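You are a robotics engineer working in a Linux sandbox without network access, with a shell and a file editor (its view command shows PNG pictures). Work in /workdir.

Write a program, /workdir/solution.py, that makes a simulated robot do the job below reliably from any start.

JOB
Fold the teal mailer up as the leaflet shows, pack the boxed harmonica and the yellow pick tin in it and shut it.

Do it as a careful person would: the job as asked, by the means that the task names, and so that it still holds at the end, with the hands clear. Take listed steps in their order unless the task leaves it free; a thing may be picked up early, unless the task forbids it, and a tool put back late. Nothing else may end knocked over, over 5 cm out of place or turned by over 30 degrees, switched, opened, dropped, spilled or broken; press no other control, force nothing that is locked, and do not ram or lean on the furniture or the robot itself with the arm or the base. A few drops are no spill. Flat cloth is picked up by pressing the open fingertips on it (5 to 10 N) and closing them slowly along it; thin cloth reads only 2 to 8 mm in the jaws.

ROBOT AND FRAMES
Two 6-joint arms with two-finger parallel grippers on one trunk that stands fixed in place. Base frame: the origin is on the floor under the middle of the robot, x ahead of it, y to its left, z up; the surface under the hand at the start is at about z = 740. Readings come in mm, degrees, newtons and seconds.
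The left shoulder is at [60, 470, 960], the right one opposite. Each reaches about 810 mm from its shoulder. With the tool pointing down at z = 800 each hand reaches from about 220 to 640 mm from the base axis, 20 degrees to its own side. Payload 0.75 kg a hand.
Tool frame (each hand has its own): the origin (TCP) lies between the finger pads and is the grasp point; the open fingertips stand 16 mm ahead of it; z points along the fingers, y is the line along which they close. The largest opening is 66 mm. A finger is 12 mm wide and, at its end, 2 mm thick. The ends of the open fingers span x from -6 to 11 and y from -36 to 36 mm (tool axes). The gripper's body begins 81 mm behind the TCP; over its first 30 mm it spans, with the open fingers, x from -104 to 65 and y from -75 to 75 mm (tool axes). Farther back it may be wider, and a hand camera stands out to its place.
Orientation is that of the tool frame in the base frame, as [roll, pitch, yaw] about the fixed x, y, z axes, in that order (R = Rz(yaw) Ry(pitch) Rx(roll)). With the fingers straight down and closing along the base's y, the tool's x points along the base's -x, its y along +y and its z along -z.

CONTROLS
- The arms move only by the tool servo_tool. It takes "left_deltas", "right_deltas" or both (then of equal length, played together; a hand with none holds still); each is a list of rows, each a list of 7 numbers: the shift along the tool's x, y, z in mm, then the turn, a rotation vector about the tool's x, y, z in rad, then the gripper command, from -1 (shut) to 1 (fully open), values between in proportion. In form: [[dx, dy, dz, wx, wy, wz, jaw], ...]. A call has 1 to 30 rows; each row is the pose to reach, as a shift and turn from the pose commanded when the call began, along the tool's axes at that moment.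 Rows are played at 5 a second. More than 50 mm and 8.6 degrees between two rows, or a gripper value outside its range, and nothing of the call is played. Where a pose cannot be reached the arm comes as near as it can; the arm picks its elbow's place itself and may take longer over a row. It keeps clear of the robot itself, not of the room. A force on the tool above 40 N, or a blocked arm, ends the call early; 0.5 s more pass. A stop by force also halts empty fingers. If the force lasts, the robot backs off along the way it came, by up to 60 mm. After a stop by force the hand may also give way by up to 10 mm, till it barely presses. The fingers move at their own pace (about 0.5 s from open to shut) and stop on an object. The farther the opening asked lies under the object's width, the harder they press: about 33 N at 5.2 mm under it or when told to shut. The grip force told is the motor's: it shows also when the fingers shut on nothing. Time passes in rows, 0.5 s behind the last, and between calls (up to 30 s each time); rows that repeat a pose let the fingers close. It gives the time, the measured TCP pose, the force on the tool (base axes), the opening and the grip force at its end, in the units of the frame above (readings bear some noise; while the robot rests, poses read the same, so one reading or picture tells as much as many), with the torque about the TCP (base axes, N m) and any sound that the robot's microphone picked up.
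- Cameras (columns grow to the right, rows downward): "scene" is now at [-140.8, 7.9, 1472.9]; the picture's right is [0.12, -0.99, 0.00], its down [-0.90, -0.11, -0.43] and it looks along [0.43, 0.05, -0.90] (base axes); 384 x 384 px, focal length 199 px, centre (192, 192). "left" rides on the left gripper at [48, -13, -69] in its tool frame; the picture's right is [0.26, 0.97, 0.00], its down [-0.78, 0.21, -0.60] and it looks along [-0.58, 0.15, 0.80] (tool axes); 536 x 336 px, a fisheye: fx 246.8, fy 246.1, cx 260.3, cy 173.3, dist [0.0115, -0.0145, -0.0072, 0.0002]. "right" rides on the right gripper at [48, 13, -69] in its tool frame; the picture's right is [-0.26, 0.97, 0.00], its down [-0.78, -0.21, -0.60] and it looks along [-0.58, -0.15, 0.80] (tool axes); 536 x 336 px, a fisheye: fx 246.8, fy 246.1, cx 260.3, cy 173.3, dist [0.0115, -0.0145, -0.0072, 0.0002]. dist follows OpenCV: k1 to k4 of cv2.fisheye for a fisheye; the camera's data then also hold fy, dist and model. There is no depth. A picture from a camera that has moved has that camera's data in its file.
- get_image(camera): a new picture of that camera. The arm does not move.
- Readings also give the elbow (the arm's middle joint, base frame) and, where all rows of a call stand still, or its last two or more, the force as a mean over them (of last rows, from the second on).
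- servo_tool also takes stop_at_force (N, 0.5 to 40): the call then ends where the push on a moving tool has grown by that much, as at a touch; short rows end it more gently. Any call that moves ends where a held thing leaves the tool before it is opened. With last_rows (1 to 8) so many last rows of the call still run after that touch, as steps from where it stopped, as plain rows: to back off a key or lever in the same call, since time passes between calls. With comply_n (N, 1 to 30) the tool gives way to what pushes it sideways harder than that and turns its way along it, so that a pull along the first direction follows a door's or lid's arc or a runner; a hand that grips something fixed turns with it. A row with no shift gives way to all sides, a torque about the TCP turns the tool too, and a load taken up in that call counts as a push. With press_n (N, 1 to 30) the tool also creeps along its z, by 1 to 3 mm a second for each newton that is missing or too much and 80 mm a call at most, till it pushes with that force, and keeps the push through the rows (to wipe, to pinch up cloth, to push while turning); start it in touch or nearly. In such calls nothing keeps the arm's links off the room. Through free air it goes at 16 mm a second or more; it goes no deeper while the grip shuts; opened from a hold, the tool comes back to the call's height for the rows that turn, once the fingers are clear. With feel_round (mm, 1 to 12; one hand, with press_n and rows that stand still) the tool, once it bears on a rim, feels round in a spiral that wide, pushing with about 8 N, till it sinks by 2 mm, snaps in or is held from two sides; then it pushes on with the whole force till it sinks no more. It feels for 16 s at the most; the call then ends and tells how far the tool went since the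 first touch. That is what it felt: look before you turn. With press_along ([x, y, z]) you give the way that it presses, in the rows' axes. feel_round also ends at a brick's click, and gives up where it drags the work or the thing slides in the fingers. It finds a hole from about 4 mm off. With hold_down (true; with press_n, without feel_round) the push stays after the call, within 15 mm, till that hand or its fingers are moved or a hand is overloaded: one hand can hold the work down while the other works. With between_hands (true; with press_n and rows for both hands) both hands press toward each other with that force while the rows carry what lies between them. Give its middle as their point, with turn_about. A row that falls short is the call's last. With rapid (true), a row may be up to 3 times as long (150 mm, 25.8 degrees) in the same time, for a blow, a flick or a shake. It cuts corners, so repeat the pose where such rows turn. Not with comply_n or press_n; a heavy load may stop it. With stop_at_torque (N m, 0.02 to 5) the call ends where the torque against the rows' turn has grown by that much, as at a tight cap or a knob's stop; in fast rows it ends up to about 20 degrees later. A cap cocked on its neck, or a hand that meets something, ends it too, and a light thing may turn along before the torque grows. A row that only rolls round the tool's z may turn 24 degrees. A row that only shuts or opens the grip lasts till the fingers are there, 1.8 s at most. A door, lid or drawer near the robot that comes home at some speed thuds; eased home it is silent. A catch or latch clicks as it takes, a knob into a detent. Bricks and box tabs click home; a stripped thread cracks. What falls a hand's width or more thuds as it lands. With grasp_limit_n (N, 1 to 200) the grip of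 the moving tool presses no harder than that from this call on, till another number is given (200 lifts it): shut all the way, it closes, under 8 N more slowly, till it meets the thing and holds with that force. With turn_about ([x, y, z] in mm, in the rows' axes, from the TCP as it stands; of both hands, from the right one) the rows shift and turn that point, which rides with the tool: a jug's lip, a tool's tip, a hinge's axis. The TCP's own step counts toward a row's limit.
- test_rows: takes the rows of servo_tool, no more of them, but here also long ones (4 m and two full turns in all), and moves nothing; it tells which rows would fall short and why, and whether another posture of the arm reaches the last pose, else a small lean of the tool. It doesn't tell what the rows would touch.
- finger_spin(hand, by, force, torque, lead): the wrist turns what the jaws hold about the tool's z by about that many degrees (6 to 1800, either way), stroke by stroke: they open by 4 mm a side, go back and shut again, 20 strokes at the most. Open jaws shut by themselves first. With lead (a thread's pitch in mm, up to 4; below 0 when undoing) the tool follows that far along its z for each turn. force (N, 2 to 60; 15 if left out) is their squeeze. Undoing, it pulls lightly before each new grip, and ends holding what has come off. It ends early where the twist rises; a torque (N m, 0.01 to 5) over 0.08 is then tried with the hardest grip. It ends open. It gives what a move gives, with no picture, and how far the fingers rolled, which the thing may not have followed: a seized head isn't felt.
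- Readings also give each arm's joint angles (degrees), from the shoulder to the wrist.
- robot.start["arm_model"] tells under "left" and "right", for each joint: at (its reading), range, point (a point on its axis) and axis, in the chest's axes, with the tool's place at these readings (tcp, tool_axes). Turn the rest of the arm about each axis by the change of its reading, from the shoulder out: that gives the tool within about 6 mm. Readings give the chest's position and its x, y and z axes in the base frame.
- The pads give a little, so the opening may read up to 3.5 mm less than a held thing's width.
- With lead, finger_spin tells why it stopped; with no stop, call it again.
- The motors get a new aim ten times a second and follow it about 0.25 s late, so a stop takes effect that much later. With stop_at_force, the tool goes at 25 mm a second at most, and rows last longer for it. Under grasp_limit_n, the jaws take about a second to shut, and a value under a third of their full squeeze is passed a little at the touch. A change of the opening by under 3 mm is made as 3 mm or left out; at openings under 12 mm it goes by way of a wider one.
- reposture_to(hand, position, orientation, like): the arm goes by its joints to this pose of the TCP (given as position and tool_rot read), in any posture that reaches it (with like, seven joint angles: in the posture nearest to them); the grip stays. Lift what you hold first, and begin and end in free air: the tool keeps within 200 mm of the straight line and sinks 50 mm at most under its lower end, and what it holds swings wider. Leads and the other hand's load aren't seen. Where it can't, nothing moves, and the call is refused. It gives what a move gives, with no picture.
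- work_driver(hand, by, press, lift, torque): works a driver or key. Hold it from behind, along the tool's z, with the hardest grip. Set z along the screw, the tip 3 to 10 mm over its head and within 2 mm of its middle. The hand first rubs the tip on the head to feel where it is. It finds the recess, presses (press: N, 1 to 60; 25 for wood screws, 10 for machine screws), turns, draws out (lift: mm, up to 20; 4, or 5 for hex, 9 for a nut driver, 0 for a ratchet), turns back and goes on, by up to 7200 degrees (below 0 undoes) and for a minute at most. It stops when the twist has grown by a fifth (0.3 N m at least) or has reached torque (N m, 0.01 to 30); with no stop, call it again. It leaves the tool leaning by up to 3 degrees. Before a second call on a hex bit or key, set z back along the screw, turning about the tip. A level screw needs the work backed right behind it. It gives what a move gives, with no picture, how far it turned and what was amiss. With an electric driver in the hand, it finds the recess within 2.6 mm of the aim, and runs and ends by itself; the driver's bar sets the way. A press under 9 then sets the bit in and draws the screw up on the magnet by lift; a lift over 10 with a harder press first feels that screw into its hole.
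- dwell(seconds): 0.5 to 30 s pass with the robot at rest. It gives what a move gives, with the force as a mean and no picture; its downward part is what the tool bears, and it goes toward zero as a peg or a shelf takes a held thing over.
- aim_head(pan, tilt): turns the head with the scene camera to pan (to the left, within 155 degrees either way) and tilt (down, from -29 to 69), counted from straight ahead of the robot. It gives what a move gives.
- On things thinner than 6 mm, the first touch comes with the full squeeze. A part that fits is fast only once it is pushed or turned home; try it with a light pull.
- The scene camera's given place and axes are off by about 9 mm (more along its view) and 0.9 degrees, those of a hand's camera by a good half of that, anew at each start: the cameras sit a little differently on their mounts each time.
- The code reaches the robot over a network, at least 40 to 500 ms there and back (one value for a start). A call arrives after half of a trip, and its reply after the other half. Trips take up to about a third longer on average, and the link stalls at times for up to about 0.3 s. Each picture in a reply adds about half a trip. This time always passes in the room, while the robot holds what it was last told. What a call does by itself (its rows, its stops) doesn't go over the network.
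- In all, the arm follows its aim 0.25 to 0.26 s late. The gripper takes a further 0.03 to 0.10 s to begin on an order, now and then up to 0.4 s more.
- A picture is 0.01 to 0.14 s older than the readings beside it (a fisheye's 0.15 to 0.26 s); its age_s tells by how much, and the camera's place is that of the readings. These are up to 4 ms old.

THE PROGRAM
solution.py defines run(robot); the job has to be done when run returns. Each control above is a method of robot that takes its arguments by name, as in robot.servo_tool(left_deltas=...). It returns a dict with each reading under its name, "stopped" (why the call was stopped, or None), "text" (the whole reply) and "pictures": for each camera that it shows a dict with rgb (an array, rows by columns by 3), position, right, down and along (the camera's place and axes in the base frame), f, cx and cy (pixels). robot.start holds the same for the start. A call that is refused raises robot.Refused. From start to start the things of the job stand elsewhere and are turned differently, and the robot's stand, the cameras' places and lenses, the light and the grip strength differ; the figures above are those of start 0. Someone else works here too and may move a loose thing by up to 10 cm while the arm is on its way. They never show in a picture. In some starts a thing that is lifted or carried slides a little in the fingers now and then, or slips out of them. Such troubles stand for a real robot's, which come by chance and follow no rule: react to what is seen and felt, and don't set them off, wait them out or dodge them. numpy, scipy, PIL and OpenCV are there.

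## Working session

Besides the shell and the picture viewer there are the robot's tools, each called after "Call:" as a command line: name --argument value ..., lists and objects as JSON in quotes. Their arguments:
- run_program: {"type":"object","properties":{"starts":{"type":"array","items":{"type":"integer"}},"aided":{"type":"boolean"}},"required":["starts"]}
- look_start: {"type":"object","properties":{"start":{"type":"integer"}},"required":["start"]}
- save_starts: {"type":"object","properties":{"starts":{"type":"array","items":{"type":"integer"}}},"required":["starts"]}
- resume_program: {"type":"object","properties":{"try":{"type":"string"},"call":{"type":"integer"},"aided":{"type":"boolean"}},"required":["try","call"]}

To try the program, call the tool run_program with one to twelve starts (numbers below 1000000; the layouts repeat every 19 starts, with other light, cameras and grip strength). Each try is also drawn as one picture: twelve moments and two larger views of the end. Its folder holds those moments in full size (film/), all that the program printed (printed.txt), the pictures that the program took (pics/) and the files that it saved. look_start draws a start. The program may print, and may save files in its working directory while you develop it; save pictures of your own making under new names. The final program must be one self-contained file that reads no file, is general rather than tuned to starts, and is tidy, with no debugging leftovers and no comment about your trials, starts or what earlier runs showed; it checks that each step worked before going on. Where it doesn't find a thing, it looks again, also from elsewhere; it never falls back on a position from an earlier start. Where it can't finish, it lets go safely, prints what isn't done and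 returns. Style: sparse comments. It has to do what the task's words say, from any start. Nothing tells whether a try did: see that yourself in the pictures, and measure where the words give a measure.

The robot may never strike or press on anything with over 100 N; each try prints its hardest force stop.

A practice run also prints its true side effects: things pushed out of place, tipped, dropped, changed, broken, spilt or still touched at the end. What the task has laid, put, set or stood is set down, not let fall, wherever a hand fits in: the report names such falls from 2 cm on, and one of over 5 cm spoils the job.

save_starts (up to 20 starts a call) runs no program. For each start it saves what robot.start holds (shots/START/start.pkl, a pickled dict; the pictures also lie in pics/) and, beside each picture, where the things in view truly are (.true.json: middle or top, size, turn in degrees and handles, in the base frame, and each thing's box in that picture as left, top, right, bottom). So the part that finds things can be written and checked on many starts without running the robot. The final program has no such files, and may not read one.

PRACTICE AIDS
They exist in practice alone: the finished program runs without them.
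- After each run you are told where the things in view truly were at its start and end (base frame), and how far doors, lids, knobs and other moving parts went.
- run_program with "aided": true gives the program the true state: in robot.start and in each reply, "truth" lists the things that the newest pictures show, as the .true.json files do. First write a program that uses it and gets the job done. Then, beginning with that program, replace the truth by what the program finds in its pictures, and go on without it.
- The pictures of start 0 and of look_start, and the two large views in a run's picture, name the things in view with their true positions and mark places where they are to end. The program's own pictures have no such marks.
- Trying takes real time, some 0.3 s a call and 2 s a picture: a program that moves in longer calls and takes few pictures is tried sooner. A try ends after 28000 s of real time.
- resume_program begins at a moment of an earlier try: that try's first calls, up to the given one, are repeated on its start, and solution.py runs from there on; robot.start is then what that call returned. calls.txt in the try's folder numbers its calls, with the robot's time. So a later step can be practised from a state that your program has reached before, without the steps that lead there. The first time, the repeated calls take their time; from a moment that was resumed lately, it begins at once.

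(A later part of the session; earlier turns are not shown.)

```bash
cd /workdir && for n in 039 040 041; do echo == $n; sed -n '/^STATE/,$p' runs/${n}_start4/solution.py | tail -n +2; done; cut -c1-200 runs/039_start4/printed.txt; cut -c1-200 runs/040_start4/printed.txt | head -20; cut -c1-200 runs/041_start4/printed.txt | head -12
```

```text
== 039
def mark(b, name):
    STATES[name] = pickle.dumps({k: v for k, v in b.__dict__.items() if k not in ('robot', 'r', 'last')})
    print('MARK', name, b.n)
def show(b, tag='', arms=(), all=False):
    T = truth(b.last)
    G, t = b.box.frames()['base']
    if 'box' in T: T['box'] = tuple((np.array(T['box']) + [*getattr(b, 'gauge', (0, 0)), -741, 0, 0]).round(1).tolist())
    print(b.n, tag, *[f'{a.h[0]}:{((a.pose()[0] - t) @ G).round().astype(int)} e{(a.error() @ G).round(1)} w{a.width}' for a in arms],
          ' '.join(f'{k}={v}' for k, v in sorted(T.items()) if k == 'box' or (not isinstance(v, tuple) and (abs(v) > 1.5 or all)) or (isinstance(v, tuple) and all)))
def cheat(b):
    T = truth(b.last)
    if 'box' in T:
        if not hasattr(b, 'gauge'): b.gauge = b.box.at[:2] - T['box'][:2]
        b.box.at = np.array([*(T['box'][:2] + b.gauge), T['box'][3]])
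    for k, v in T.items():
        if k in LONG: b.box.fold[LONG[k]] = v
def see(b, arms, *names):
    for a in arms: b.look(a); cheat(b)
LONG = {'F': 'front', 'B': 'back', 'lid': 'lid', 'tuck': 'tuck'}
for _s in SIDE:
    for _n, _k in (('front ear', 'fe'), ('back ear', 'be'), ('outer', 'o'), ('top', 't'), ('inner', 'i'), ('wing', 'w')): LONG[_s[0].upper() + _k] = f'{_s} {_n}'
def resume(robot):
    b = Bot.__new__(Bot)
    import io
    class U(pickle.Unpickler):
        def find_class(s, m, n): return globals()[n] if n in ('Arm', 'Box', 'Bot', 'Pose') else super().find_class(m, n)
    b.__dict__.update(U(io.BytesIO(base64.b64decode(STATE))).load())
    b.robot, b.last = robot, robot.start
    for a in b.arms.values(): a.read(b.last)
    return b
import sys, types
_m = types.ModuleType('devmod'); sys.modules['devmod'] = _m
for _n in ('Arm', 'Box', 'Pose'):
    if _n in globals(): globals()[_n].__module__ = 'devmod'; setattr(_m, _n, globals()[_n])
def run(robot):
    b = resume(robot) if STATE else Bot(robot)
    try: main(b)
    except Exception:
        import traceback; print(traceback.format_exc()[-900:])
    finally:
        pickle.dump(LOG, open('log.pkl', 'wb')); pickle.dump(STATES, open('states.pkl', 'wb'))

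STATE = 'gASV0A0AAAAAAAB9lCiMBGFybXOUfZQojARsZWZ0lIwGZGV2bW9klIwDQXJtlJOUKYGUfZQojAFolGgDjARzaWRllEsBjANvZmaUjBZudW1weS5fY29yZS5tdWx0aWFycmF5lIwMX3JlY29uc3RydWN0lJOUjAVudW1weZSMB25kYXJyYXmUk5RLAIWUQwFilIeUUpQoSwFLBoWUaA+MBWR0eXBllJOUjAJmOJSJiIeUUpQoSwOMATyUTk5OSv////9K/////0sAdJRiiUMwP59atBq58j8YmgH25rXMP7CDMTdDrtS/06LkplygE8DA4tswci/tP9dLloh25/U/lHSUYowFc2hpZnSUaA5oEUsAhZRoE4eUUpQoSwFLA4WUaBuJQxgQ8mvAUOe4v0j1AWVKw7k/P7izT9oGyL+UdJRijAR0b2xklGgOaBFLAIWUaBOHlFKUKEsBSwOFlGgbiUMYnJlgi2z8R0CfbcHLWNsqwLvupf6BF1HAlHSUYmgOaBFLAIWUaBOHlFKUKEsBSwNLA4aUaBuJQ0hOVx2jN1rQP0KXnPo91Oi/FpZ5zc504r/La+nl6O/uP5Fx/8NEDco/sCwCAuLJwz9rrbzXW9lkvxxMr+jYG+O/rprGVL6q6T+UdJRihpSMBW1vdW50lGgOaBFLAIWUaBOHlFKUKEsBSwOFlGgbiUMYHLYtF+ClSEAlkmYpalEqwBqfWuqXsVDAlHSUYmgOaBFLAIWUaBOHlFKUKEsBSwNLA4aUaBuJQ0jwfWAEJ7fQPzsVREFgsei/hFAbqeyO4r/hS2SanuPuP1drEvfveso/zs8jagFpxD99fqNpuh1pv/tekfspP+O/mU8WzY+Q6T+UdJRihpSMAXGUaA5oEUsAhZRoE4eUUpQoSwFLBoWUaBiMAmY4lImIh5RSlChLA2gcTk5OSv////9K/////0sAdJRiiUMwtNAuI/cBO0B0guw5+hkbwLunzL4DK11A5BZoJdtrLUDvfCH5sEBQQKiNWPpnj0LAlHSUYowFd2lkdGiUR0BQczMzMzMzjAVmb3JjZZRoDmgRSwCFlGgTh5RSlChLAUsDhZRoSolDGAAAAAAAACJAZmZmZmZmDsAAAAAAAADgP5R0lGKMA2FpbZRoDmgRSwCFlGgTh5RSlChLAUsGhZRoSolDMP+D6eyrBjtA5pjfxJwNGsCttDQgfh1dQDzSnvW0JS1AhqrjsEYyUEBLxh45dWhCwJR0lGKMA3dheZRoDmgRSwCFlGgTh5RSlChLAUsGhZRoSolDMAAAAAAAAPA/AAAAAAAA8L8AAAAAAADwPwAAAAAAAPC/AAAAAAAA8D8AAAAAAADwv5R0lGKMBHdpc2iUaA5oEUsAhZRoE4eUUpQoSwFLBoWUaEqJQzD/g+nsqwY7QOaoNETc3hzAF6XQF9j9XEAZ6cN5QX0tQNR7AdPDMFBAS8YeOXVoQsCUdJRijANjbWSUXZQoaA5oEUsAhZRoE4eUUpQoSwFLA4WUaEqJQxjCMJb6kH90QAvvDRQUdXFACGxTTn+DjkCUdJRiaA5oEUsAhZRoE4eUUpQoSwFLA0sDhpRoSolDSDCAcDdNZuC/NcF/Ol966z+j60zBfytrPwfMQWBchuo/DBayAL653z+Ej0Jw+JbQvxOP9NGEs8y/YymKPvWmwL+jx7fu8ufuv5R0lGJljARnb2FslGgEjARQb3NllJOUKGgOaBFLAIWUaBOHlFKUKEsBSwOFlGhKiUMYAAAAAACgdEAAAAAAACByQAAAAAAAsI1AlHSUYmgOaBFLAIWUaBOHlFKUKEsBSwNLA4aUaEqJQ0gAAAAAAADgv6lMWOh6tus/gqxEVNKElryqvpDyskrrPxccgYyLg98/hnMLfho6xr9AIO4vxj/Dv4lzC34aOra/FxyBjIuD77+UdJRiR0BQgAAAAAAAaA5oEUsAhZRoE4eUUpQoSwFLA4WUaEqJQxgAAAAAAAAAAAAAAAAAAAAAAAAAAAAAAACUdJRidJSBlIwFc2xhY2uUaA5oEUsAhZRoE4eUUpQoSwFLAksGhpRoGIwCZjiUiYiHlFKUKEsDaBxOTk5K/////0r/////SwB0lGKJQ2ArvgTUa1rRP61OtE2W8+c/DVf2eFUa2T9Mv63kWATEP6hghWFGwr0/GyArY8BX0j/7vhCaFhXcP8iJ5nKugec/+scoB3QM5j9I5ZWWPl7UP0iRNB/oSog/ZnK1lsDByz+UdJRidWKMBXJpZ2h0lGgGKYGUfZQoaAlom2gKSv////9oC2gOaBFLAIWUaBOHlFKUKEsBSwaFlGgbiUMwAuq1j/iW479SBghNolvSP/FpDzJ4Ye+/M5jrsxVKAEAGImu6YKHlP9JDOX7pnBbAlHS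UYmggaA5oEUsAhZRoE4eUUpQoSwFLA4WUaBuJQxhq/iXqjO+4P52mkiQ1u7m/w+I9Sx7L/7+UdJRiaCdoDmgRSwCFlGgTh5RSlChLAUsDhZRoG4lDGK1KC57udUhA9RwsC4OkKUBe5gKZnSlRwJR0lGJoDmgRSwCFlGgTh5RSlChLAUsDSwOGlGgbiUNIxlWsz6N70L9/x9+sn9Lov+MHN6PQb+K/Ne2qP8br7j+EhBgukY3Kv30bQJjBh8O/pzzA761rVL+ewlaBHRPjvwKsMjoTsuk/lHSUYoaUaDVoDmgRSwCFlGgTh5RSlChLAUsDhZRoG4lDGBgBwIaCEUhASBTHq/9CKkBmOSOej9FQwJR0lGJoDmgRSwCFlGgTh5RSlChLAUsDSwOGlGgbiUNIZARvuInI0L9Xo0E0bdHovxmQIFQEYOK/JF5UTT3h7j9afxeEY6zKv2kF06k7YsS//jqgGsmEbz/ZBTnRdRHjv4rkf7Oxsuk/lHSUYoaUaENoDmgRSwCFlGgTh5RSlChLAUsGhZRoSolDMOH63bfkVDxA7G5coyoMHMBwpFGLbF5dQHEnQEgSBR5A12vdSh5FUEAHhqwbMtI9wJR0lGJoTkdAUIZmZmZmZmhPaA5oEUsAhZRoE4eUUpQoSwFLA4WUaEqJQxhmZmZmZmYCQAAAAAAAAPg/mpmZmZmZuT+UdJRiaFZoDmgRSwCFlGgTh5RSlChLAUsGhZRoSolDMHe3AUVU0zxAQQDLc+rlGsAQCF0emzpdQDQyc0OaaR5Aoce+BGFXUEDUJHM5QLY9wJR0lGJoXWgOaBFLAIWUaBOHlFKUKEsBSwaFlGhKiUMwAAAAAAAA8L8AAAAAAADwvwAAAAAAAPA/AAAAAAAA8L8AAAAAAADwvwAAAAAAAPA/lHSUYmhkaA5oEUsAhZRoE4eUUpQoSwFLBoWUaEqJQzB3twFFVNM8QD5gZWunrh3AsTqfQzEbXUBrLFZD/sUeQGPDKBX2VVBA1CRzOUC2PcCUdJRiaGtdlChoDmgRSwCFlGgTh5RSlChLAUsDhZRoSolDGAX9pPw/n3RAnylFPSqEcsDnHnJC4lKOQJR0lGJoDmgRSwCFlGgTh5RSlChLAUsDSwOGlGhKiUNI6TtdV/Fg4r+NKK3KTSzqvwxp6epOfaE/nxBNdYrK6b8e4ZxTE1DiP42Ow0R2X8M/kYFHgfJYwr8/GBq/82iuP+/deubKnO+/lHSUYmVoeWh7KGgOaBFLAIWUaBOHlFKUKEsBSwOFlGhKiUMYAAAAAACgdEAAAAAAACBywAAAAAAAsI1AlHSUYmgOaBFLAIWUaBOHlFKUKEsBSwNLA4aUaEqJQ0gCAAAAAADgv6hMWOh6tuu/QLu2v2XmxbyqvpDyskrrvx0cgYyLg98/fXMLfho6xj8uIO4vxj/Dv6dzC34aOrY/GByBjIuD77+UdJRiR0BQgAAAAAAAaIp0lIGUaJBoDmgRSwCFlGgTh5RSlChLAUsCSwaGlGiXiUNg7BMkmy7utz+VFX0VoefmP024oZic/dQ/YhLmwIz60j9Qp5dYwgCiP6Rg4uaz964/64KtNHaz0T/wwMEgOmzfP3pjAxrhVuU/AJXSIxjOmj+UgJH5IRbNP5qZmZmZmek/lHSUYnVidYwBTJRoB4wBUpRonIwBbpRLYIwDYm94lGgEjANCb3iUk5QpgZR9lCiMAmF0lGgOaBFLAIWUaBOHlFKUKEsBSwOFlGhKiUMYWrsz7lRMeEB6vCDEDSEZwAAAAAAAABBAlHSUYowEZm9sZJR9lCiMBWZyb250lEdAVYzMzMzMzYwEYmFja5RHQFU5mZmZmZqMA2xpZJRHP7mZmZmZmZqMBHR1Y2uURwAAAAAAAAAAjA5sZWZ0IGZyb250IGVhcpRHwCyZmZmZmZqMDWxlZnQgYmFjayBlYXKUR7/TMzMzMzMzjApsZWZ0IG91dGVylEc/0zMzMzMzM4wIbGVmdCB0b3CURz/TMzMzMzMzjApsZWZ0IGlubmVylEc/uZmZmZmZmowJbGVmdCB3aW5nlEc/uZmZmZmZmowPcmlnaHQgZnJvbnQgZWFylEfALJmZmZmZmowOcmlnaHQgYmFjayBlYXKURz+5mZmZmZmajAtyaWdodCBvdXRlcpRHAAAAAAAAAACMCXJpZ2h0IHRvcJRHgAAAAAAAAACMC3JpZ2h0IGlubmVylEe/uZmZmZmZmowKcmlnaHQgd2luZ5RHP7mZmZmZmZp1dWKMBWdhdWdllGgOaBFLAIWUaBOHlFKUKEsBSwKFlGgbiUMQALR2Z9yp6D+GQ9878t4SQJR0lGJ1Lg=='
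def park(b): b.swing({a: parked(a) for a in b.arms.values()})
def views(b, a):
    for p, R in (((0, 125, 110), lean(30, 0, -90)), ((-20, 140, 100), lean(45, -20, -180))):
        b.swing({a: at(b, a, p, R)}, hold=2); b.look(a)
def main(b):
    for a in (b.L, b.R):
        o = b.other(a)
        grasp_front(b, o); shift_box(b, o, (390, 15 * a.side, -15 * a.side)); b.go(o, on_front(b, o, down=7), hold=1); show(b, 'held', [o])
        views(b, a); cheat(b)
        for wall in ('back', 'front'): fold_ear(b, a, wall, 147)
        views(b, a); cheat(b); mark(b, 'ears' + a.h)
        if a is b.L: release_front(b, o); park(b); cheat(b)
== 040
def mark(b, name):
    STATES[name] = pickle.dumps({k: v for k, v in b.__dict__.items() if k not in ('robot', 'r', 'last')})
    print('MARK', name, b.n)
SHOWN = {}
def show(b, tag='', arms=(), all=False):
    T = truth(b.last)
    T = {k: v for k, v in T.items() if all or np.abs(np.subtract(v, SHOWN.get(k, 0))).max() > .6}
    SHOWN.update(T)
    G, t = b.box.frames()['base']
    if 'box' in T: T['box'] = tuple((np.array(T['box']) + [*getattr(b, 'gauge', (0, 0)), -741, 0, 0]).round(1).tolist())
    print(b.n, tag, *[f'{a.h[0]}:{((a.pose()[0] - t) @ G).round().astype(int)} e{(a.error() @ G).round(1)} w{a.width}' for a in arms],
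          ' '.join(f'{k}={v}' for k, v in sorted(T.items()) ))
def cheat(b):
    T = truth(b.last)
    if 'box' in T:
        if not hasattr(b, 'gauge'): b.gauge = b.box.at[:2] - T['box'][:2]
        b.box.at = np.array([*(T['box'][:2] + b.gauge), T['box'][3]])
    for k, v in T.items():
        if k in LONG: b.box.fold[LONG[k]] = v
def see(b, arms, *names):
    for a in arms: b.look(a); cheat(b)
LONG = {'F': 'front', 'B': 'back', 'lid': 'lid', 'tuck': 'tuck'}
for _s in SIDE:
    for _n, _k in (('front ear', 'fe'), ('back ear', 'be'), ('outer', 'o'), ('top', 't'), ('inner', 'i'), ('wing', 'w')): LONG[_s[0].upper() + _k] = f'{_s} {_n}'
def resume(robot):
    b = Bot.__new__(Bot)
    import io
    class U(pickle.Unpickler):
        def find_class(s, m, n): return globals()[n] if n in ('Arm', 'Box', 'Bot', 'Pose') else super().find_class(m, n)
    b.__dict__.update(U(io.BytesIO(base64.b64decode(STATE))).load())
    b.robot, b.last = robot, robot.start
    for a in b.arms.values(): a.read(b.last)
    return b
import sys, types
_m = types.ModuleType('devmod'); sys.modules['devmod'] = _m
for _n in ('Arm', 'Box', 'Pose'):
    if _n in globals(): globals()[_n].__module__ = 'devmod'; setattr(_m, _n, globals()[_n])
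def run(robot):
    b = resume(robot) if STATE else Bot(robot)
    try: main(b)
    except Exception:
        import traceback; print(traceback.format_exc()[-900:])
    finally:
        pickle.dump(LOG, open('log.pkl', 'wb')); pickle.dump(STATES, open('states.pkl', 'wb'))

STATE = 'gASVGQ4AAAAAAAB9lCiMBGFybXOUfZQojARsZWZ0lIwGZGV2bW9klIwDQXJtlJOUKYGUfZQojAFolGgDjARzaWRllEsBjANvZmaUjBZudW1weS5fY29yZS5tdWx0aWFycmF5lIwMX3JlY29uc3RydWN0lJOUjAVudW1weZSMB25kYXJyYXmUk5RLAIWUQwFilIeUUpQoSwFLBoWUaA+MBWR0eXBllJOUjAJmOJSJiIeUUpQoSwOMATyUTk5OSv////9K/////0sAdJRiiUMwP59atBq58j8YmgH25rXMP7CDMTdDrtS/06LkplygE8DA4tswci/tP9dLloh25/U/lHSUYowFc2hpZnSUaA5oEUsAhZRoE4eUUpQoSwFLA4WUaBuJQxgQ8mvAUOe4v0j1AWVKw7k/P7izT9oGyL+UdJRijAR0b2xklGgOaBFLAIWUaBOHlFKUKEsBSwOFlGgbiUMYnJlgi2z8R0CfbcHLWNsqwLvupf6BF1HAlHSUYmgOaBFLAIWUaBOHlFKUKEsBSwNLA4aUaBuJQ0hOVx2jN1rQP0KXnPo91Oi/FpZ5zc504r/La+nl6O/uP5Fx/8NEDco/sCwCAuLJwz9rrbzXW9lkvxxMr+jYG+O/rprGVL6q6T+UdJRihpSMBW1vdW50lGgOaBFLAIWUaBOHlFKUKEsBSwOFlGgbiUMYHLYtF+ClSEAlkmYpalEqwBqfWuqXsVDAlHSUYmgOaBFLAIWUaBOHlFKUKEsBSwNLA4aUaBuJQ0jwfWAEJ7fQPzsVREFgsei/hFAbqeyO4r/hS2SanuPuP1drEvfveso/zs8jagFpxD99fqNpuh1pv/tekfspP+O/mU8WzY+Q6T+UdJRihpSMAXGUaA5oEUsAhZRoE4eUUpQoSwFLBoWUaBiMAmY4lImIh5RSlChLA2gcTk5OSv////9K/////0sAdJRiiUMwQXXw6aHRS0D6ECvN9ApCQFD/pUJyP1hAOq9iJgyTQUB8AMV6HwAyQEMstfcOBUfAlHSUYowFd2lkdGiURz/7MzMzMzMzjAVmb3JjZZRoDmgRSwCFlGgTh5RSlChLAUsDhZRoSolDGDMzMzMzM9O/MzMzMzMz8z/NzMzMzMwnQJR0lGKMA2FpbZRoDmgRSwCFlGgTh5RSlChLAUsGhZRoSolDMLcgPDbnxEtABh49lUoDQkDziojj7zlYQNnrE2iZ0EFAA/b9nB0WMkADSAUEQy5HwJR0lGKMA3dheZRoDmgRSwCFlGgTh5RSlChLAUsGhZRoSolDMAAAAAAAAPA/AAAAAAAA8D8AAAAAAADwPwAAAAAAAPC/AAAAAAAA8D8AAAAAAADwP5R0lGKMBHdpc2iUaA5oEUsAhZRoE4eUUpQoSwFLBoWUaEqJQzC3IDw258RLQGItcO/66kFA+AIGdPg+WEAUBMW7tbxBQJg9Aod1PTJAA0gFBEMuR8CUdJRijANjbWSUXZQoaA5oEUsAhZRoE4eUUpQoSwFLA4WUaEqJQxhm+dnuet10QMDxWRUph/A/lILxbIyaiECUdJRiaA5oEUsAhZRoE4eUUpQoSwFLA0sDhpRoSolDSFNEzqAzatK/jy9eGIda7j9i+2RVD+rAP1JBS9Gbeek/hjWykuAR1D9EgVw/DZDgv3XXLBFfCeG/+jt+Pm1jpr+QcdMhPg3rv5R0lGJljARnb2FslGgEjARQb3NllJOUKGgOaBFLAIWUaBOHlFKUKEsBSwOFlGhKiUMY6EYFbFjSdEAf4IamfQ4jwAAAAAAAUIhAlHSUYmgOaBFLAIWUaBOHlFKUKEsBSwNLA4aUaEqJQ0g+/QzyRxjMvxS/SEfd6O4/6H3eaTyOwT+lOwRUfTbqP5EGk8F9kNA/MipF5C1h4L8q3aw+GfXgv16rIANZhoC8RKnNwjUj67+UdJRiaAyMBnNjYWxhcpSTlGhKQwgAAAAAAAAAAJSGlFKUaA5oEUsAhZRoE4eUUpQoSwFLA4WUaEqJQxgAAAAAAAAAAAAAAAAAAAAAAAAAAAAAHMCUdJRidJSBlIwFc2xhY2uUaA5oEUsAhZRoE4eUUpQoSwFLAksGhpRoGIwCZjiUiYiHlFKUKEsDaBxOT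k5K/////0r/////SwB0lGKJQ2ArvgTUa1rRP5fg8OmtAec/zUhe+P7t1D8sGIz2U4rBPxSj422zn8I/Ww+MHKQ01D8b874BqbLXP8j6cu2zf+c/2n4dUdMf5j/InfVt6vvWP67SrDxI8aK/5mojTvt7yT+UdJRidWKMBXJpZ2h0lGgGKYGUfZQoaAlooGgKSv////9oC2gOaBFLAIWUaBOHlFKUKEsBSwaFlGgbiUMwAuq1j/iW479SBghNolvSP/FpDzJ4Ye+/M5jrsxVKAEAGImu6YKHlP9JDOX7pnBbAlHSUYmggaA5oEUsAhZRoE4eUUpQoSwFLA4WUaBuJQxhq/iXqjO+4P52mkiQ1u7m/w+I9Sx7L/7+UdJRiaCdoDmgRSwCFlGgTh5RSlChLAUsDhZRoG4lDGK1KC57udUhA9RwsC4OkKUBe5gKZnSlRwJR0lGJoDmgRSwCFlGgTh5RSlChLAUsDSwOGlGgbiUNIxlWsz6N70L9/x9+sn9Lov+MHN6PQb+K/Ne2qP8br7j+EhBgukY3Kv30bQJjBh8O/pzzA761rVL+ewlaBHRPjvwKsMjoTsuk/lHSUYoaUaDVoDmgRSwCFlGgTh5RSlChLAUsDhZRoG4lDGBgBwIaCEUhASBTHq/9CKkBmOSOej9FQwJR0lGJoDmgRSwCFlGgTh5RSlChLAUsDSwOGlGgbiUNIZARvuInI0L9Xo0E0bdHovxmQIFQEYOK/JF5UTT3h7j9afxeEY6zKv2kF06k7YsS//jqgGsmEbz/ZBTnRdRHjv4rkf7Oxsuk/lHSUYoaUaENoDmgRSwCFlGgTh5RSlChLAUsGhZRoSolDMEZxvv5NvztAa7GOKrJPNECEuRhjZHteQPXg5dRt1VRAZJ6aZbtgQUATtpykAaVgQJR0lGJoTkcAAAAAAAAAAGhPaA5oEUsAhZRoE4eUUpQoSwFLA4WUaEqJQxiamZmZmZkfQM3MzMzMzABAMzMzMzMzF8CUdJRiaFZoDmgRSwCFlGgTh5RSlChLAUsGhZRoSolDMD8PlJtmtDtA6K1Ld4lSNEBMxhb40odeQHMyFYAeBFVANNdYL9ddQUBXRTATWJBgQJR0lGJoXWgOaBFLAIWUaBOHlFKUKEsBSwaFlGhKiUMwAAAAAAAA8D8AAAAAAADwvwAAAAAAAPA/AAAAAAAA8D8AAAAAAADwvwAAAAAAAPA/lHSUYmhkaA5oEUsAhZRoE4eUUpQoSwFLBoWUaEqJQzA/D5SbZrQ7QOsHi8y0UzNAHR++r+tvXkDskMw6xxVVQOf1Ot4sbUFAV0UwE1iQYECUdJRiaGtdlChoDmgRSwCFlGgTh5RSlChLAUsDhZRoSolDGCD/k+jTdHhAK4ho/a+nZMBoJh6+KNCKQJR0lGJoDmgRSwCFlGgTh5RSlChLAUsDSwOGlGhKiUNIBIdV0Bhp7z9jVJof3YW9P7eabc1bf8M/Tg5K/Zvnn7/G1D+bUhTmv7oVK7YZJOc/mfCeq7MgyD9fH0VN2t3mv7Fg+3fEjuW/lHSUYmVoeWh7KGgOaBFLAIWUaBOHlFKUKEsBSwOFlGhKiUMYyf3hev1qeUCmjKxaBlZjwAAAAAAAQIpAlHSUYmgOaBFLAIWUaBOHlFKUKEsBSwNLA4aUaEqJQ0jMqdg4bgzvP0CZsND1bMc/Gy6+AiNGxD/PlGdTcKyDP1UmLHQ92+W/Ah/F9fhe5z9uFiTpxPTOP847f2aeoOa/x9Hk9UdD5b+UdJRiRwAAAAAAAAAAaA5oEUsAhZRoE4eUUpQoSwFLA4WUaEqJQxgAAAAAAAAAAAAAAAAAAAAAAAAAAAAAAACUdJRidJSBlGiVaA5oEUsAhZRoE4eUUpQoSwFLAksGhpRonIlDYKzO8u8utbs/f6Jm1jjn6D8MowHyfXXWPxhMs8QWEdU/1Htdprvkwz+kur6PI5utP+u5emzzqtU/cCDekEgi5j/6jIRWfAPmP1M4ZfgFd8M/KMcq24W/uT+1bfk9/uzjP5R0lGJ1YnWMAUyUaAeMAVKUaKGMAW6US7GMA2JveJRoBIwDQm94lJOUKYGUfZQojAJhdJRoDmgRSwCFlGgTh5RSlChLAUsDhZRoSolDGFq7M+5UTHhAPV4Q4oaQKsAAAAAAAAAuQJR0lGKMBGZvbGSUfZQojAVmcm9udJRHQFZgAAAAAACMBGJhY2uUR0BSZmZmZmZmjANsaWSURz+5mZmZmZmajAR0dWNrlEcAAAAAAAAAAIwObGVmdCBmcm9udCBlYXKUR0BXrMzMzMzNjA1sZWZ0IGJhY2sgZWFylEdAVGZmZmZmZowKbGVmdCBvdXRlcpRHP9MzMzMzMzOMCGxlZnQgdG9wlEc/0zMzMzMzM4wKbGVmdCBpbm5lc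pRHP7mZmZmZmZqMCWxlZnQgd2luZ5RHP7mZmZmZmZqMD3JpZ2h0IGZyb250IGVhcpRHQFegAAAAAACMDnJpZ2h0IGJhY2sgZWFylEdAVKZmZmZmZowLcmlnaHQgb3V0ZXKURz/JmZmZmZmajAlyaWdodCB0b3CURz+5mZmZmZmajAtyaWdodCBpbm5lcpRHv7mZmZmZmZqMCnJpZ2h0IHdpbmeURz+5mZmZmZmadXVijAVnYXVnZZRoDmgRSwCFlGgTh5RSlChLAUsChZRoG4lDEAC0dmfcqeg/hkPfO/LeEkCUdJRidS4='
def park(b): b.swing({a: parked(a) for a in b.arms.values()})
def views(b, a):
    for p, R in (((0, 125, 110), lean(30, 0, -90)),):
        b.swing({a: at(b, a, p, R)}, hold=2); b.look(a)
def main(b):
    a, o = b.R, b.L
    b.swing({a: parked(a)})
    shift_box(b, o, (392, -38 * a.side, 18 * a.side)); show(b, 'held', [o])
    raise_side(b, a); mark(b, 'raised')
    roll_side(b, a); mark(b, 'rolled')
    views(b, a)
== 041
def mark(b, name):
    STATES[name] = pickle.dumps({k: v for k, v in b.__dict__.items() if k not in ('robot', 'r', 'last')})
    print('MARK', name, b.n)
SHOWN = {}
def show(b, tag='', arms=(), all=False):
    T = truth(b.last)
    T = {k: v for k, v in T.items() if all or np.abs(np.subtract(v, SHOWN.get(k, 0))).max() > .6}
    SHOWN.update(T)
    G, t = b.box.frames()['base']
    if 'box' in T: T['box'] = tuple((np.array(T['box']) + [*getattr(b, 'gauge', (0, 0)), -741, 0, 0]).round(1).tolist())
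    print(b.n, tag, *[f'{a.h[0]}:{((a.pose()[0] - t) @ G).round().astype(int)} e{(a.error() @ G).round(1)} w{a.width}' for a in arms],
          ' '.join(f'{k}={v}' for k, v in sorted(T.items()) ))
def cheat(b):
    T = truth(b.last)
    if 'box' in T:
        if not hasattr(b, 'gauge'): b.gauge = b.box.at[:2] - T['box'][:2]
        b.box.at = np.array([*(T['box'][:2] + b.gauge), T['box'][3]])
    for k, v in T.items():
        if k in LONG: b.box.fold[LONG[k]] = v
def see(b, arms, *names):
    for a in arms: b.look(a); cheat(b)
LONG = {'F': 'front', 'B': 'back', 'lid': 'lid', 'tuck': 'tuck'}
for _s in SIDE:
    for _n, _k in (('front ear', 'fe'), ('back ear', 'be'), ('outer', 'o'), ('top', 't'), ('inner', 'i'), ('wing', 'w')): LONG[_s[0].upper() + _k] = f'{_s} {_n}'
def resume(robot):
    b = Bot.__new__(Bot)
    import io
    class U(pickle.Unpickler):
        def find_class(s, m, n): return globals()[n] if n in ('Arm', 'Box', 'Bot', 'Pose') else super().find_class(m, n)
    b.__dict__.update(U(io.BytesIO(base64.b64decode(STATE))).load())
    b.robot, b.last = robot, robot.start
    for a in b.arms.values(): a.read(b.last)
    return b
import sys, types
_m = types.ModuleType('devmod'); sys.modules['devmod'] = _m
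for _n in ('Arm', 'Box', 'Pose'):
    if _n in globals(): globals()[_n].__module__ = 'devmod'; setattr(_m, _n, globals()[_n])
def run(robot):
    b = resume(robot) if STATE else Bot(robot)
    try: main(b)
    except Exception:
        import traceback; print(traceback.format_exc()[-900:])
    finally:
        pickle.dump(LOG, open('log.pkl', 'wb')); pickle.dump(STATES, open('states.pkl', 'wb'))

STATE = 'gASVOw4AAAAAAAB9lCiMBGFybXOUfZQojARsZWZ0lIwGZGV2bW9klIwDQXJtlJOUKYGUfZQojAFolGgDjARzaWRllEsBjANvZmaUjBZudW1weS5fY29yZS5tdWx0aWFycmF5lIwMX3JlY29uc3RydWN0lJOUjAVudW1weZSMB25kYXJyYXmUk5RLAIWUQwFilIeUUpQoSwFLBoWUaA+MBWR0eXBllJOUjAJmOJSJiIeUUpQoSwOMATyUTk5OSv////9K/////0sAdJRiiUMwP59atBq58j8YmgH25rXMP7CDMTdDrtS/06LkplygE8DA4tswci/tP9dLloh25/U/lHSUYowFc2hpZnSUaA5oEUsAhZRoE4eUUpQoSwFLA4WUaBuJQxgQ8mvAUOe4v0j1AWVKw7k/P7izT9oGyL+UdJRijAR0b2xklGgOaBFLAIWUaBOHlFKUKEsBSwOFlGgbiUMYnJlgi2z8R0CfbcHLWNsqwLvupf6BF1HAlHSUYmgOaBFLAIWUaBOHlFKUKEsBSwNLA4aUaBuJQ0hOVx2jN1rQP0KXnPo91Oi/FpZ5zc504r/La+nl6O/uP5Fx/8NEDco/sCwCAuLJwz9rrbzXW9lkvxxMr+jYG+O/rprGVL6q6T+UdJRihpSMBW1vdW50lGgOaBFLAIWUaBOHlFKUKEsBSwOFlGgbiUMYHLYtF+ClSEAlkmYpalEqwBqfWuqXsVDAlHSUYmgOaBFLAIWUaBOHlFKUKEsBSwNLA4aUaBuJQ0jwfWAEJ7fQPzsVREFgsei/hFAbqeyO4r/hS2SanuPuP1drEvfveso/zs8jagFpxD99fqNpuh1pv/tekfspP+O/mU8WzY+Q6T+UdJRihpSMAXGUaA5oEUsAhZRoE4eUUpQoSwFLBoWUaBiMAmY4lImIh5RSlChLA2gcTk5OSv////9K/////0sAdJRiiUMw2hi6izPRS0C4Cq2NrhBCQJyxlvz9PFhA78PsZv6UQUDtdv46Jv8xQKhLeh5qB0fAlHSUYowFd2lkdGiURz/7MzMzMzMzjAVmb3JjZZRoDmgRSwCFlGgTh5RSlChLAUsDhZRoSolDGDMzMzMzM/O/ZmZmZmZm5j+amZmZmZknQJR0lGKMA2FpbZRoDmgRSwCFlGgTh5RSlChLAUsGhZRoSolDMB6/DTFreURApv8gKTg4QUBEfcpYjgdZQOAh6GjZ3klAVp7k8glQREAWpeyuTIhZwJR0lGKMA3dheZRoDmgRSwCFlGgTh5RSlChLAUsGhZRoSolDMAAAAAAAAPC/AAAAAAAA8D8AAAAAAADwvwAAAAAAAPC/AAAAAAAA8D8AAAAAAADwv5R0lGKMBHdpc2iUaA5oEUsAhZRoE4eUUpQoSwFLBoWUaEqJQzAevw0xa3lEQOrWdcjsm0BAl+/yvf3tWECdB5irGQRKQPp8y6+3VERAFqXsrkyIWcCUdJRijANjbWSUXZQoaA5oEUsAhZRoE4eUUpQoSwFLA4WUaEqJQxhApWvXHdJ2QMiaGeMANlJAwuFMk1E6iUCUdJRiaA5oEUsAhZRoE4eUUpQoSwFLA0sDhpRoSolDSHFYM+agcso/y/XFgxQO7z+BwggVcN6/vwMQDtDALOk/WlGX0ojGzr/S0p4LvjHivzZyzJVjneK/0qUaD1MDlD8atJVUZwXqv5R0lGJljARnb2FslGgEjARQb3NllJOUKGgOaBFLAIWUaBOHlFKUKEsBSwOFlGhKiUMYrYuQ88e0dUCKMAsxbWNSQAAAAAAAUIhAlHSUYmgOaBFLAIWUaBOHlFKUKEsBSwNLA4aUaEqJQ0jxIRamnMXQP/9URBMOb+4/EUh7muT1xL8h6Np4MM/pP07pLzfvxtO/QD/ET6Eg4L8q3aw+GfXgv4T+PqnLO4+8RanNwjUj67+UdJRiaAyMBnNjYWxhcpSTlGgYjAJmOJSJiIeUUpQoSwNoHE5OTkr/////Sv////9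LAHSUYkMIAAAAAAAAAACUhpRSlGgOaBFLAIWUaBOHlFKUKEsBSwOFlGhKiUMYAAAAAAAAAAAAAAAAAAAAAAAAAAAAAAAAlHSUYnSUgZSMBXNsYWNrlGgOaBFLAIWUaBOHlFKUKEsBSwJLBoaUaBiMAmY4lImIh5RSlChLA2gcTk5OSv////9K/////0sAdJRiiUNgK74E1Gta0T+X4PDprQHnP81IXvj+7dQ/LBiM9lOKwT8Uo+Nts5/CP1sPjBykNNQ/G/O+Aamy1z/I+nLts3/nP9p+HVHTH+Y/yJ31ber71j+u0qw8SPGiv+ZqI077e8k/lHSUYnVijAVyaWdodJRoBimBlH2UKGgJaKRoCkr/////aAtoDmgRSwCFlGgTh5RSlChLAUsGhZRoG4lDMALqtY/4luO/UgYITaJb0j/xaQ8yeGHvvzOY67MVSgBABiJrumCh5T/SQzl+6ZwWwJR0lGJoIGgOaBFLAIWUaBOHlFKUKEsBSwOFlGgbiUMYav4l6ozvuD+dppIkNbu5v8PiPUsey/+/lHSUYmgnaA5oEUsAhZRoE4eUUpQoSwFLA4WUaBuJQxitSgue7nVIQPUcLAuDpClAXuYCmZ0pUcCUdJRiaA5oEUsAhZRoE4eUUpQoSwFLA0sDhpRoG4lDSMZVrM+je9C/f8ffrJ/S6L/jBzej0G/ivzXtqj/G6+4/hIQYLpGNyr99G0CYwYfDv6c8wO+ta1S/nsJWgR0T478CrDI6E7LpP5R0lGKGlGg1aA5oEUsAhZRoE4eUUpQoSwFLA4WUaBuJQxgYAcCGghFIQEgUx6v/QipAZjkjno/RUMCUdJRiaA5oEUsAhZRoE4eUUpQoSwFLA0sDhpRoG4lDSGQEb7iJyNC/V6NBNG3R6L8ZkCBUBGDivyReVE094e4/Wn8XhGOsyr9pBdOpO2LEv/46oBrJhG8/2QU50XUR47+K5H+zsbLpP5R0lGKGlGhDaA5oEUsAhZRoE4eUUpQoSwFLBoWUaEqJQzAdEAexYnA8QCs3tBZnqBrANk9DLAkwXUDBujzCkH8eQHveKM0bVVBAbb9yqoM6PsCUdJRiaE5HQFBzMzMzMzNoT2gOaBFLAIWUaBOHlFKUKEsBSwOFlGhKiUMYAAAAAAAA4L+amZmZmZnJPwAAAAAAABLAlHSUYmhWaA5oEUsAhZRoE4eUUpQoSwFLBoWUaEqJQzB3twFFVNM8QEEAy3Pq5RrAEAhdHps6XUA0MnNDmmkeQKHHvgRhV1BA1CRzOUC2PcCUdJRiaF1oDmgRSwCFlGgTh5RSlChLAUsGhZRoSolDMAAAAAAAAPA/AAAAAAAA8L8AAAAAAADwvwAAAAAAAPC/AAAAAAAA8D8AAAAAAADwv5R0lGJoZGgOaBFLAIWUaBOHlFKUKEsBSwaFlGhKiUMwd7cBRVTTPEA+YGVrp64dwLE6n0MxG11AayxWQ/7FHkBjwygV9lVQQNQkczlAtj3AlHSUYmhrXZQoaA5oEUsAhZRoE4eUUpQoSwFLA4WUaEqJQxh1paGacMx0QDaFT+3NMXLAfxFIHmaDjkCUdJRiaA5oEUsAhZRoE4eUUpQoSwFLA0sDhpRoSolDSGVV0yZGp+G/aTsNB+Kl6r8JL+rOO/WnP+FQqiLHM+q/6rOityil4T+KhPKhdG7EP5j+JU0kUcS/feEMPuh3qT/UMCgX4I3vv5R0lGJlaHloeyhoDmgRSwCFlGgTh5RSlChLAUsDhZRoSolDGAAAAAAAoHRAAAAAAAAgcsAAAAAAALCNQJR0lGJoDmgRSwCFlGgTh5RSlChLAUsDSwOGlGhKiUNIAgAAAAAA4L+oTFjoerbrv0C7tr9l5sW8qr6Q8rJK678dHIGMi4PfP31zC34aOsY/LiDuL8Y/w7+ncwt+Gjq2PxgcgYyLg++/lHSUYkdAUIAAAAAAAGgOaBFLAIWUaBOHlFKUKEsBSwOFlGhKiUMYAAAAAAAAAAAAAAAAAAAAAAAAAAAAAAAAlHSUYnSUgZRomWgOaBFLAIWUaBOHlFKUKEsBSwJLBoaUaKCJQ2CszvLvLrW7P6s0lJA/Yuk/jGyTawHR0z9Mbtm/8GjVP9R7Xaa75MM/7kgHeEpDsr+LLyWsDNrbP3Ag3pBIIuY/+oyEVnwD5j9TOGX4BXfDPyjtE3G9BLw/tW35Pf7s4z+UdJRidWJ1jAFMlGgHjAFSlGiljAFulEu0jANib3iUaASMA0JveJSTlCmBlH2UKIwCYXSUaA5oEUsAhZRoE4eUUpQoSwFLA4WUaEqJQxgAAAAAAIB4QAAAAAAAAENAAAAAAAAAMsCUdJRijARmb2xklH2UKIwFZnJvbnSUR0BWYAAAAAAAjARiYWNrlEdAUmZmZmZmZowDbGlklEc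/uZmZmZmZmowEdHVja5RHAAAAAAAAAACMDmxlZnQgZnJvbnQgZWFylEdAV6zMzMzMzYwNbGVmdCBiYWNrIGVhcpRHQFRmZmZmZmaMCmxlZnQgb3V0ZXKURz/TMzMzMzMzjAhsZWZ0IHRvcJRHP9MzMzMzMzOMCmxlZnQgaW5uZXKURz+5mZmZmZmajAlsZWZ0IHdpbmeURz+5mZmZmZmajA9yaWdodCBmcm9udCBlYXKUR0BXoAAAAAAAjA5yaWdodCBiYWNrIGVhcpRHQFSmZmZmZmaMC3JpZ2h0IG91dGVylEc/yZmZmZmZmowJcmlnaHQgdG9wlEc/uZmZmZmZmowLcmlnaHQgaW5uZXKUR7+5mZmZmZmajApyaWdodCB3aW5nlEc/uZmZmZmZmnV1YowFZ2F1Z2WUaA5oEUsAhZRoE4eUUpQoSwFLAoWUaBuJQxAAtHZn3KnoP4ZD3zvy3hJAlHSUYnUu'
def park(b): b.swing({a: parked(a) for a in b.arms.values()})
def views(b, a):
    for p, R in (((0, 125, 110), lean(30, 0, -90)),):
        b.swing({a: at(b, a, p, R)}, hold=2); b.look(a)
def main(b):
    a, o = b.R, b.L
    b.box.fold['back'] = 74
    right_back(b, a, 92); mark(b, 'upright')
    raise_side(b, a); mark(b, 'raised')
    roll_side(b, a); mark(b, 'rolled')
    views(b, a)
100 grasp r:[-53 -19  39] e[0.2 1.  1.3] w1.7 B=84.2 F=89.5 Lfe=-14.3 Rbe=-9.4 Rfe=-14.3 box=(385.8, -5.3, 1.0, 4.0, 0.0)
104 held r:[-55 -20  39] e[-1.2 -0.2  0.8] w1.7 B=82.8 F=89.5 Lfe=-14.3 Rbe=-9.4 Rfe=-14.3 box=(387.8, 14.7, 1.0, -15.0, 0.0)
112 60 l:[ 25 110  23] e[-1.3  0.1 -0.8] w0.0 B=89.1 F=89.4 Lbe=62.0 Lfe=-14.2 Rbe=-9.4 Rfe=-14.2 box=(387.8, 14.7, 1.0, -15.0, 0.0)
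113 120 l:[20 70 24] e[ 0.1 -1.5  0.1] w0.0 B=78.9 F=89.4 Lbe=115.9 Lfe=-14.2 Rbe=-9.4 Rfe=-14.2 box=(387.8, 14.7, 1.0, -15.0, 0.0)
114 147 l:[31 56 26] e[ 0.6 -0.2  1.6] w0.0 r:[-53 -19  39] e[-1.3  0.   0.7] w1.7 B=74.1 F=89.4 Lbe=141.1 Lfe=-14.2 Rbe=-9.4 Rfe=-14.2 box=(387.8, 14.7, 1.0, -15.0, 0.0)
117 [ 1.19 -1.32  0.  ] l:[28 57 23] e[-2.2  0.4 -0.8] w0.0 r:[-53 -19  39] e[-1.3  0.   0.7] w1.7 B=74.1 F=89.4 Lbe=138.1 Lfe=-14.2 Rbe=-9.4 Rfe=-14.2 box=(387.8, 14.7, 1.0, -15.0, 0.0)
119 away l:[-17 159  81] e[ 1.  -0.4 -1. ] w0.0 B=74.1 F=89.4 Lbe=81.6 Lfe=-14.2 Rbe=-9.4 Rfe=-14.2 box=(387.8, 14.7, 1.0, -15.0, 0.0)
122 60 l:[-26 109  23] e[-1.9 -0.1 -1.5] w0.0 B=74.1 F=89.4 Lbe=81.6 Lfe=56.8 Rbe=-9.4 Rfe=-14.2 box=(387.8, 14.7, 1.0, -15.0, 0.0)
123 120 l:[-19  68  23] e[-1.7 -3.1 -0.5] w0.0 B=74.1 F=89.4 Lbe=81.6 Lfe=126.3 Rbe=-9.4 Rfe=-14.2 box=(387.8, 14.7, 1.0, -15.0, 0.0)
124 147 l:[-28  59  23] e[-0.3  2.5 -1.3] w0.0 r:[-53 -19  39] e[-1.4  0.1  0.5] w1.7 B=74.1 F=89.0 Lbe=81.6 Lfe=159.6 Rbe=-9.4 Rfe=-14.2 box=(387.8, 14.7, 1.0, -15.0, 0.0)
127 [-2.77 -0.9   0.  ] l:[-29  58  24] e[-1.1  1.2 -0.3] w0.0 r:[-53 -19  39] e[-1.9  0.   0.5] w2.0 B=74.1 F=88.5 Lbe=81.6 Lfe=160.1 Rbe=-9.4 Rfe=-14.2 box=(387.8, 15.7, 1.0, -15.0, 0.0)
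129 away l:[-25 168  87] e[ 0.3  0.4 -0.3] w0.0 B=74.1 F=88.9 Lbe=81.6 Lfe=94.7 Rbe=-9.4 Rfe=-14.2 box=(387.8, 15.7, 1.0, -15.0, 0.0)
MARK earsleft 135
144 grasp l:[-54  20  38] e[-0.1 -0.2 -0.2] w1.7 B=74.2 F=89.7 Lbe=81.6 Lfe=94.7 Rbe=-9.4 Rfe=-14.2 box=(385.8, 16.7, 1.0, -15.0, 0.0)
146 held l:[-53  20  37] e[ 0.1  0.1 -0.8] w1.7 B=74.3 F=89.7 Lbe=81.6 Lfe=94.7 Rbe=-9.4 Rfe=-14.2 box=(389.8, -14.3, 1.0, 15.0, 0.0)
154 60 r:[  29 -109   24] e[-0.7  0.7  0. ] w0.0 B=89.9 F=89.5 Lbe=81.6 Lfe=94.7 Rbe=61.8 Rfe=-14.2 box=(389.8, -13.3, 0.0, 16.0, 0.0)
155 120 r:[ 23 -70  26] e[0.1 1.9 1.6] w0.0 B=79.0 F=89.5 Lbe=81.6 Lfe=94.7 Rbe=114.6 Rfe=-14.2 box=(389.8, -13.3, 1.0, 16.0, 0.0)
156 147 r:[ 36 -55  26] e[2.3 1.3 2. ] w0.0 l:[-53  20  37] e[ 0.1  0.9 -1. ] w2.0 B=73.6 F=89.5 Lbe=81.6 Lfe=94.7 Rbe=142.3 Rfe=-14.2 box=(389.8, -13.3, 1.0, 16.0, 0.0)
159 [1.28 1.42 0.  ] r:[ 36 -55  25] e[2.2 1.2 0.7] w0.0 l:[-53  20  37] e[ 0.1  0.9 -1. ] w2.0 B=73.6 F=89.5 Lbe=81.6 Lfe=94.7 Rbe=142.4 Rfe=-14.2 box=(389.8, -13.3, 1.0, 16.0, 0.0)
161 away r:[ -14 -158   82] e[1.3 1.5 0.4] w0.0 B=73.6 F=89.5 Lbe=81.6 Lfe=94.7 Rbe=82.6 Rfe=-14.2 box=(389.8, -13.3, 1.0, 16.0, 0.0)
164 60 r:[ -23 -109   24] e[ 0.8  0.2 -0.4] w0.0 B=73.6 F=89.6 Lbe=81.6 Lfe=94.7 Rbe=82.6 Rfe=55.9 box=(389.8, -13.3, 1.0, 16.0, 0.0)
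165 120 r:[-19 -68  23] e[-1.3  3.  -1.1] w0.0 B=73.6 F=89.6 Lbe=81.6 Lfe=94.7 Rbe=82.6 Rfe=128.5 box=(389.8, -13.3, 1.0, 16.0, 0.0)
166 147 r:[-25 -61  22] e[ 2.3 -4.7 -1.8] w0.0 l:[-54  20  37] e[-0.4  0.9 -1.2] w2.0 B=73.6 F=89.2 Lbe=81.6 Lfe=94.7 Rbe=82.6 Rfe=158.6 box=(389.8, -13.3, 1.0, 15.0, 0.0)
169 [-4.56  1.48  0.  ] r:[-28 -60  22] e[-0.6 -3.9 -2. ] w0.0 l:[-55  20  37] e[-1.6  0.8 -1.2] w2.0 B=73.6 F=87.9 Lbe=81.6 Lfe=94.7 Rbe=82.6 Rfe=160.0 box=(388.8, -13.3, 1.0, 15.0, 0.0)
171 away r:[ -25 -167   87] e[ 0.1  0.1 -0.6] w0.0 B=73.6 F=89.4 Lbe=81.6 Lfe=94.7 Rbe=82.6 Rfe=94.5 box=(388.8, -13.3, 1.0, 15.0, 0.0)
MARK earsright 177
180 held l:[-54  20  37] e[-0.6  0.3 -0.5] w1.7 B=73.4 F=90.0 Lbe=81.5 Lfe=94.7 Rbe=82.6 Rfe=94.5 box=(391.8, 38.7, 1.0, -18.0, 0.0) boxed =(427.0, 414.0, 750.0, -150.0) yellow=(335.0, -280.0, 748.0, 
182 tipped l:[-55  25  48] e[-1.2 -0.5 -0.1] w1.7 Lo=6.1 box=(390.8, 39.7, 13.0, -18.0, 7.0)
184 under r:[  -6 -173   27] e[-1.  -1.  -1.9] w65.8 
185 down r:[  -5 -166   58] e[ 0.2 -0.6 -0.1] w66.1 l:[-55  22  37] e[-1.1  2.2 -0.9] w1.7 Lo=0.9 Lt=0.7 Ri=6.3 Ro=14.3 Rt=7.1 box=(391.8, 41.7, 1.0, -18.0, 0.0)
186 (170, 66, 56) r:[  -5 -152   84] e[ 0.  -1.4 -2.2] w56.6 Ri=8.0 Ro=29.0 Rt=9.0
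187 (140, 89, 46) r:[  -5 -125  105] e[ 0.4 -1.  -0.1] w45.1 Ri=6.5 Ro=52.7 Rt=7.5
188 (103, 96, 46) r:[ -5 -88 110] e[ 0.4 -1.2 -2. ] w45.1 Rbe=84.4 Ri=5.3 Ro=76.0 Rt=6.4
189 (85, 94, 46) r:[ -5 -71 109] e[ 0.  -1.9 -1. ] w45.1 Rbe=88.6 Ri=4.6 Ro=87.4 Rt=5.6
190 rest r:[  -7 -199   92] e[-1.9  0.2  0.5] w44.8 Rbe=82.6 Ri=1.4 Ro=41.5 Rt=1.4
MARK raised 191
196 ready r:[  -4 -204   56] e[ 1.5 -2.3 -1.2] w49.6 F=90.7 Ri=12.4 Ro=29.5 Rt=10.6 box=(392.8, 42.7, 1.0, -17.0, 0.0)
197 (124, 90, 28, 50) r:[  -8 -147   76] e[-2.6 -0.9 -2.5] w49.8 Ri=9.0 Ro=66.8 Rt=4.7
198 (98, 91, 26, 50) r:[  -8 -120   78] e[-2.7  0.1 -2.3] w49.8 Rbe=86.0 Ri=10.3 Ro=80.2 Rt=5.9
199 (76, 82, 25, 52) r:[  -8 -101   70] e[-2.5 -1.5 -1.3] w52.4 Rbe=91.7 Rfe=97.7 Ri=18.3 Ro=90.7 Rt=19.5 box=(392.8, 42.7, 0.0, -17.0, 0.0)
200 (65, 73, 25, 49) r:[ -7 -88  63] e[-1.7 -0.8  0.3] w49.3 Rbe=96.3 Rfe=100.9 Rt=54.5
201 (56, 67, 25, 44) r:[ -6 -75  60] e[-1.   0.7  2.3] w43.1 Rbe=99.9 Rfe=97.7 Ri=20.9 Rt=65.9 box=(392.8, 42.7, 1.0, -17.0, 0.0)
202 (51, 60, 22, 43) r:[ -6 -70  56] e[-1.5  1.3  3.6] w43.1 Rbe=100.9 Ri=28.7 Rt=68.6 box=(392.8, 42.7, 0.0, -17.0, 0.0)
203 (50, 49, 14, 42) r:[ -6 -67  48] e[-1.1  3.   3.7] w43.1 Rbe=98.7 Ri=52.1 Rt=62.1
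204 (52, 37, 6, 39) r:[ -6 -68  40] e[-0.8  3.5  4.7] w38.1 Rbe=95.8 Rfe=94.8 Ri=73.6 Rt=57.8
205 (58, 26, 0, 33) r:[ -5 -70  34] e[-0.5  4.   8.1] w32.2 Rbe=94.2 Ri=91.5 Rt=52.7
184 upright r:[  57 -105  120] e[ 0.5 -0.  -0.6] w0.0 B=92.6 F=90.0 Lbe=81.5 Lfe=94.6 Rbe=82.6 Rfe=94.5 box=(392.8, 38.7, 1.0, -18.0, 0.0) boxed =(427.0, 414.0, 750.0, -150.0) yellow=(335.0, -280.0, 7
185 off r:[ 125 -143  150] e[-0.6  1.4 -0. ] w0.0 B=85.3
MARK upright 185
187 tipped l:[-54  25  47] e[-0.3 -0.2 -0.7] w1.7 Lo=6.1 box=(391.8, 39.7, 12.0, -18.0, 7.0)
190 under r:[  -4 -173   29] e[ 0.6 -1.2  0.1] w66.1 
191 down r:[  -4 -167   57] e[ 1.3 -1.7 -1.7] w66.1 l:[-54  22  37] e[-0.5  2.2 -0.7] w1.7 B=84.4 Lo=0.8 Ri=6.2 Ro=13.6 Rt=7.1 box=(392.8, 40.7, 1.0, -18.0, 0.0)
192 (170, 66, 56) r:[  -4 -152   84] e[ 1.1 -1.8 -1.4] w56.6 Ri=7.7 Ro=29.3 Rt=8.8
193 (140, 89, 46) r:[  -4 -125  105] e[ 1.4 -1.3 -0.4] w45.1 Ri=6.2 Ro=52.9 Rt=7.2
194 (103, 98, 46) r:[ -4 -88 114] e[ 1.5 -0.9 -0.5] w45.1 B=83.0 Rbe=86.8 Ri=5.4 Ro=76.4 Rt=6.4
195 (80, 98, 46) r:[ -3 -65 114] e[ 1.6 -1.1  0.2] w45.1 Rbe=90.1 Ro=90.4
196 (60, 90, 46) r:[ -2 -46 106] e[ 3.2 -2.2 -0.5] w45.1 Rbe=91.5 Ri=12.2 Rt=35.4 box=(392.8, 40.7, 0.0, -18.0, 0.0)
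197 rest r:[  -6 -169   91] e[-0.8 -0.4 -0.2] w45.1 Rbe=82.6 Ri=1.4 Ro=47.1 Rt=14.9 box=(392.8, 40.7, 1.0, -18.0, 0.0)
```

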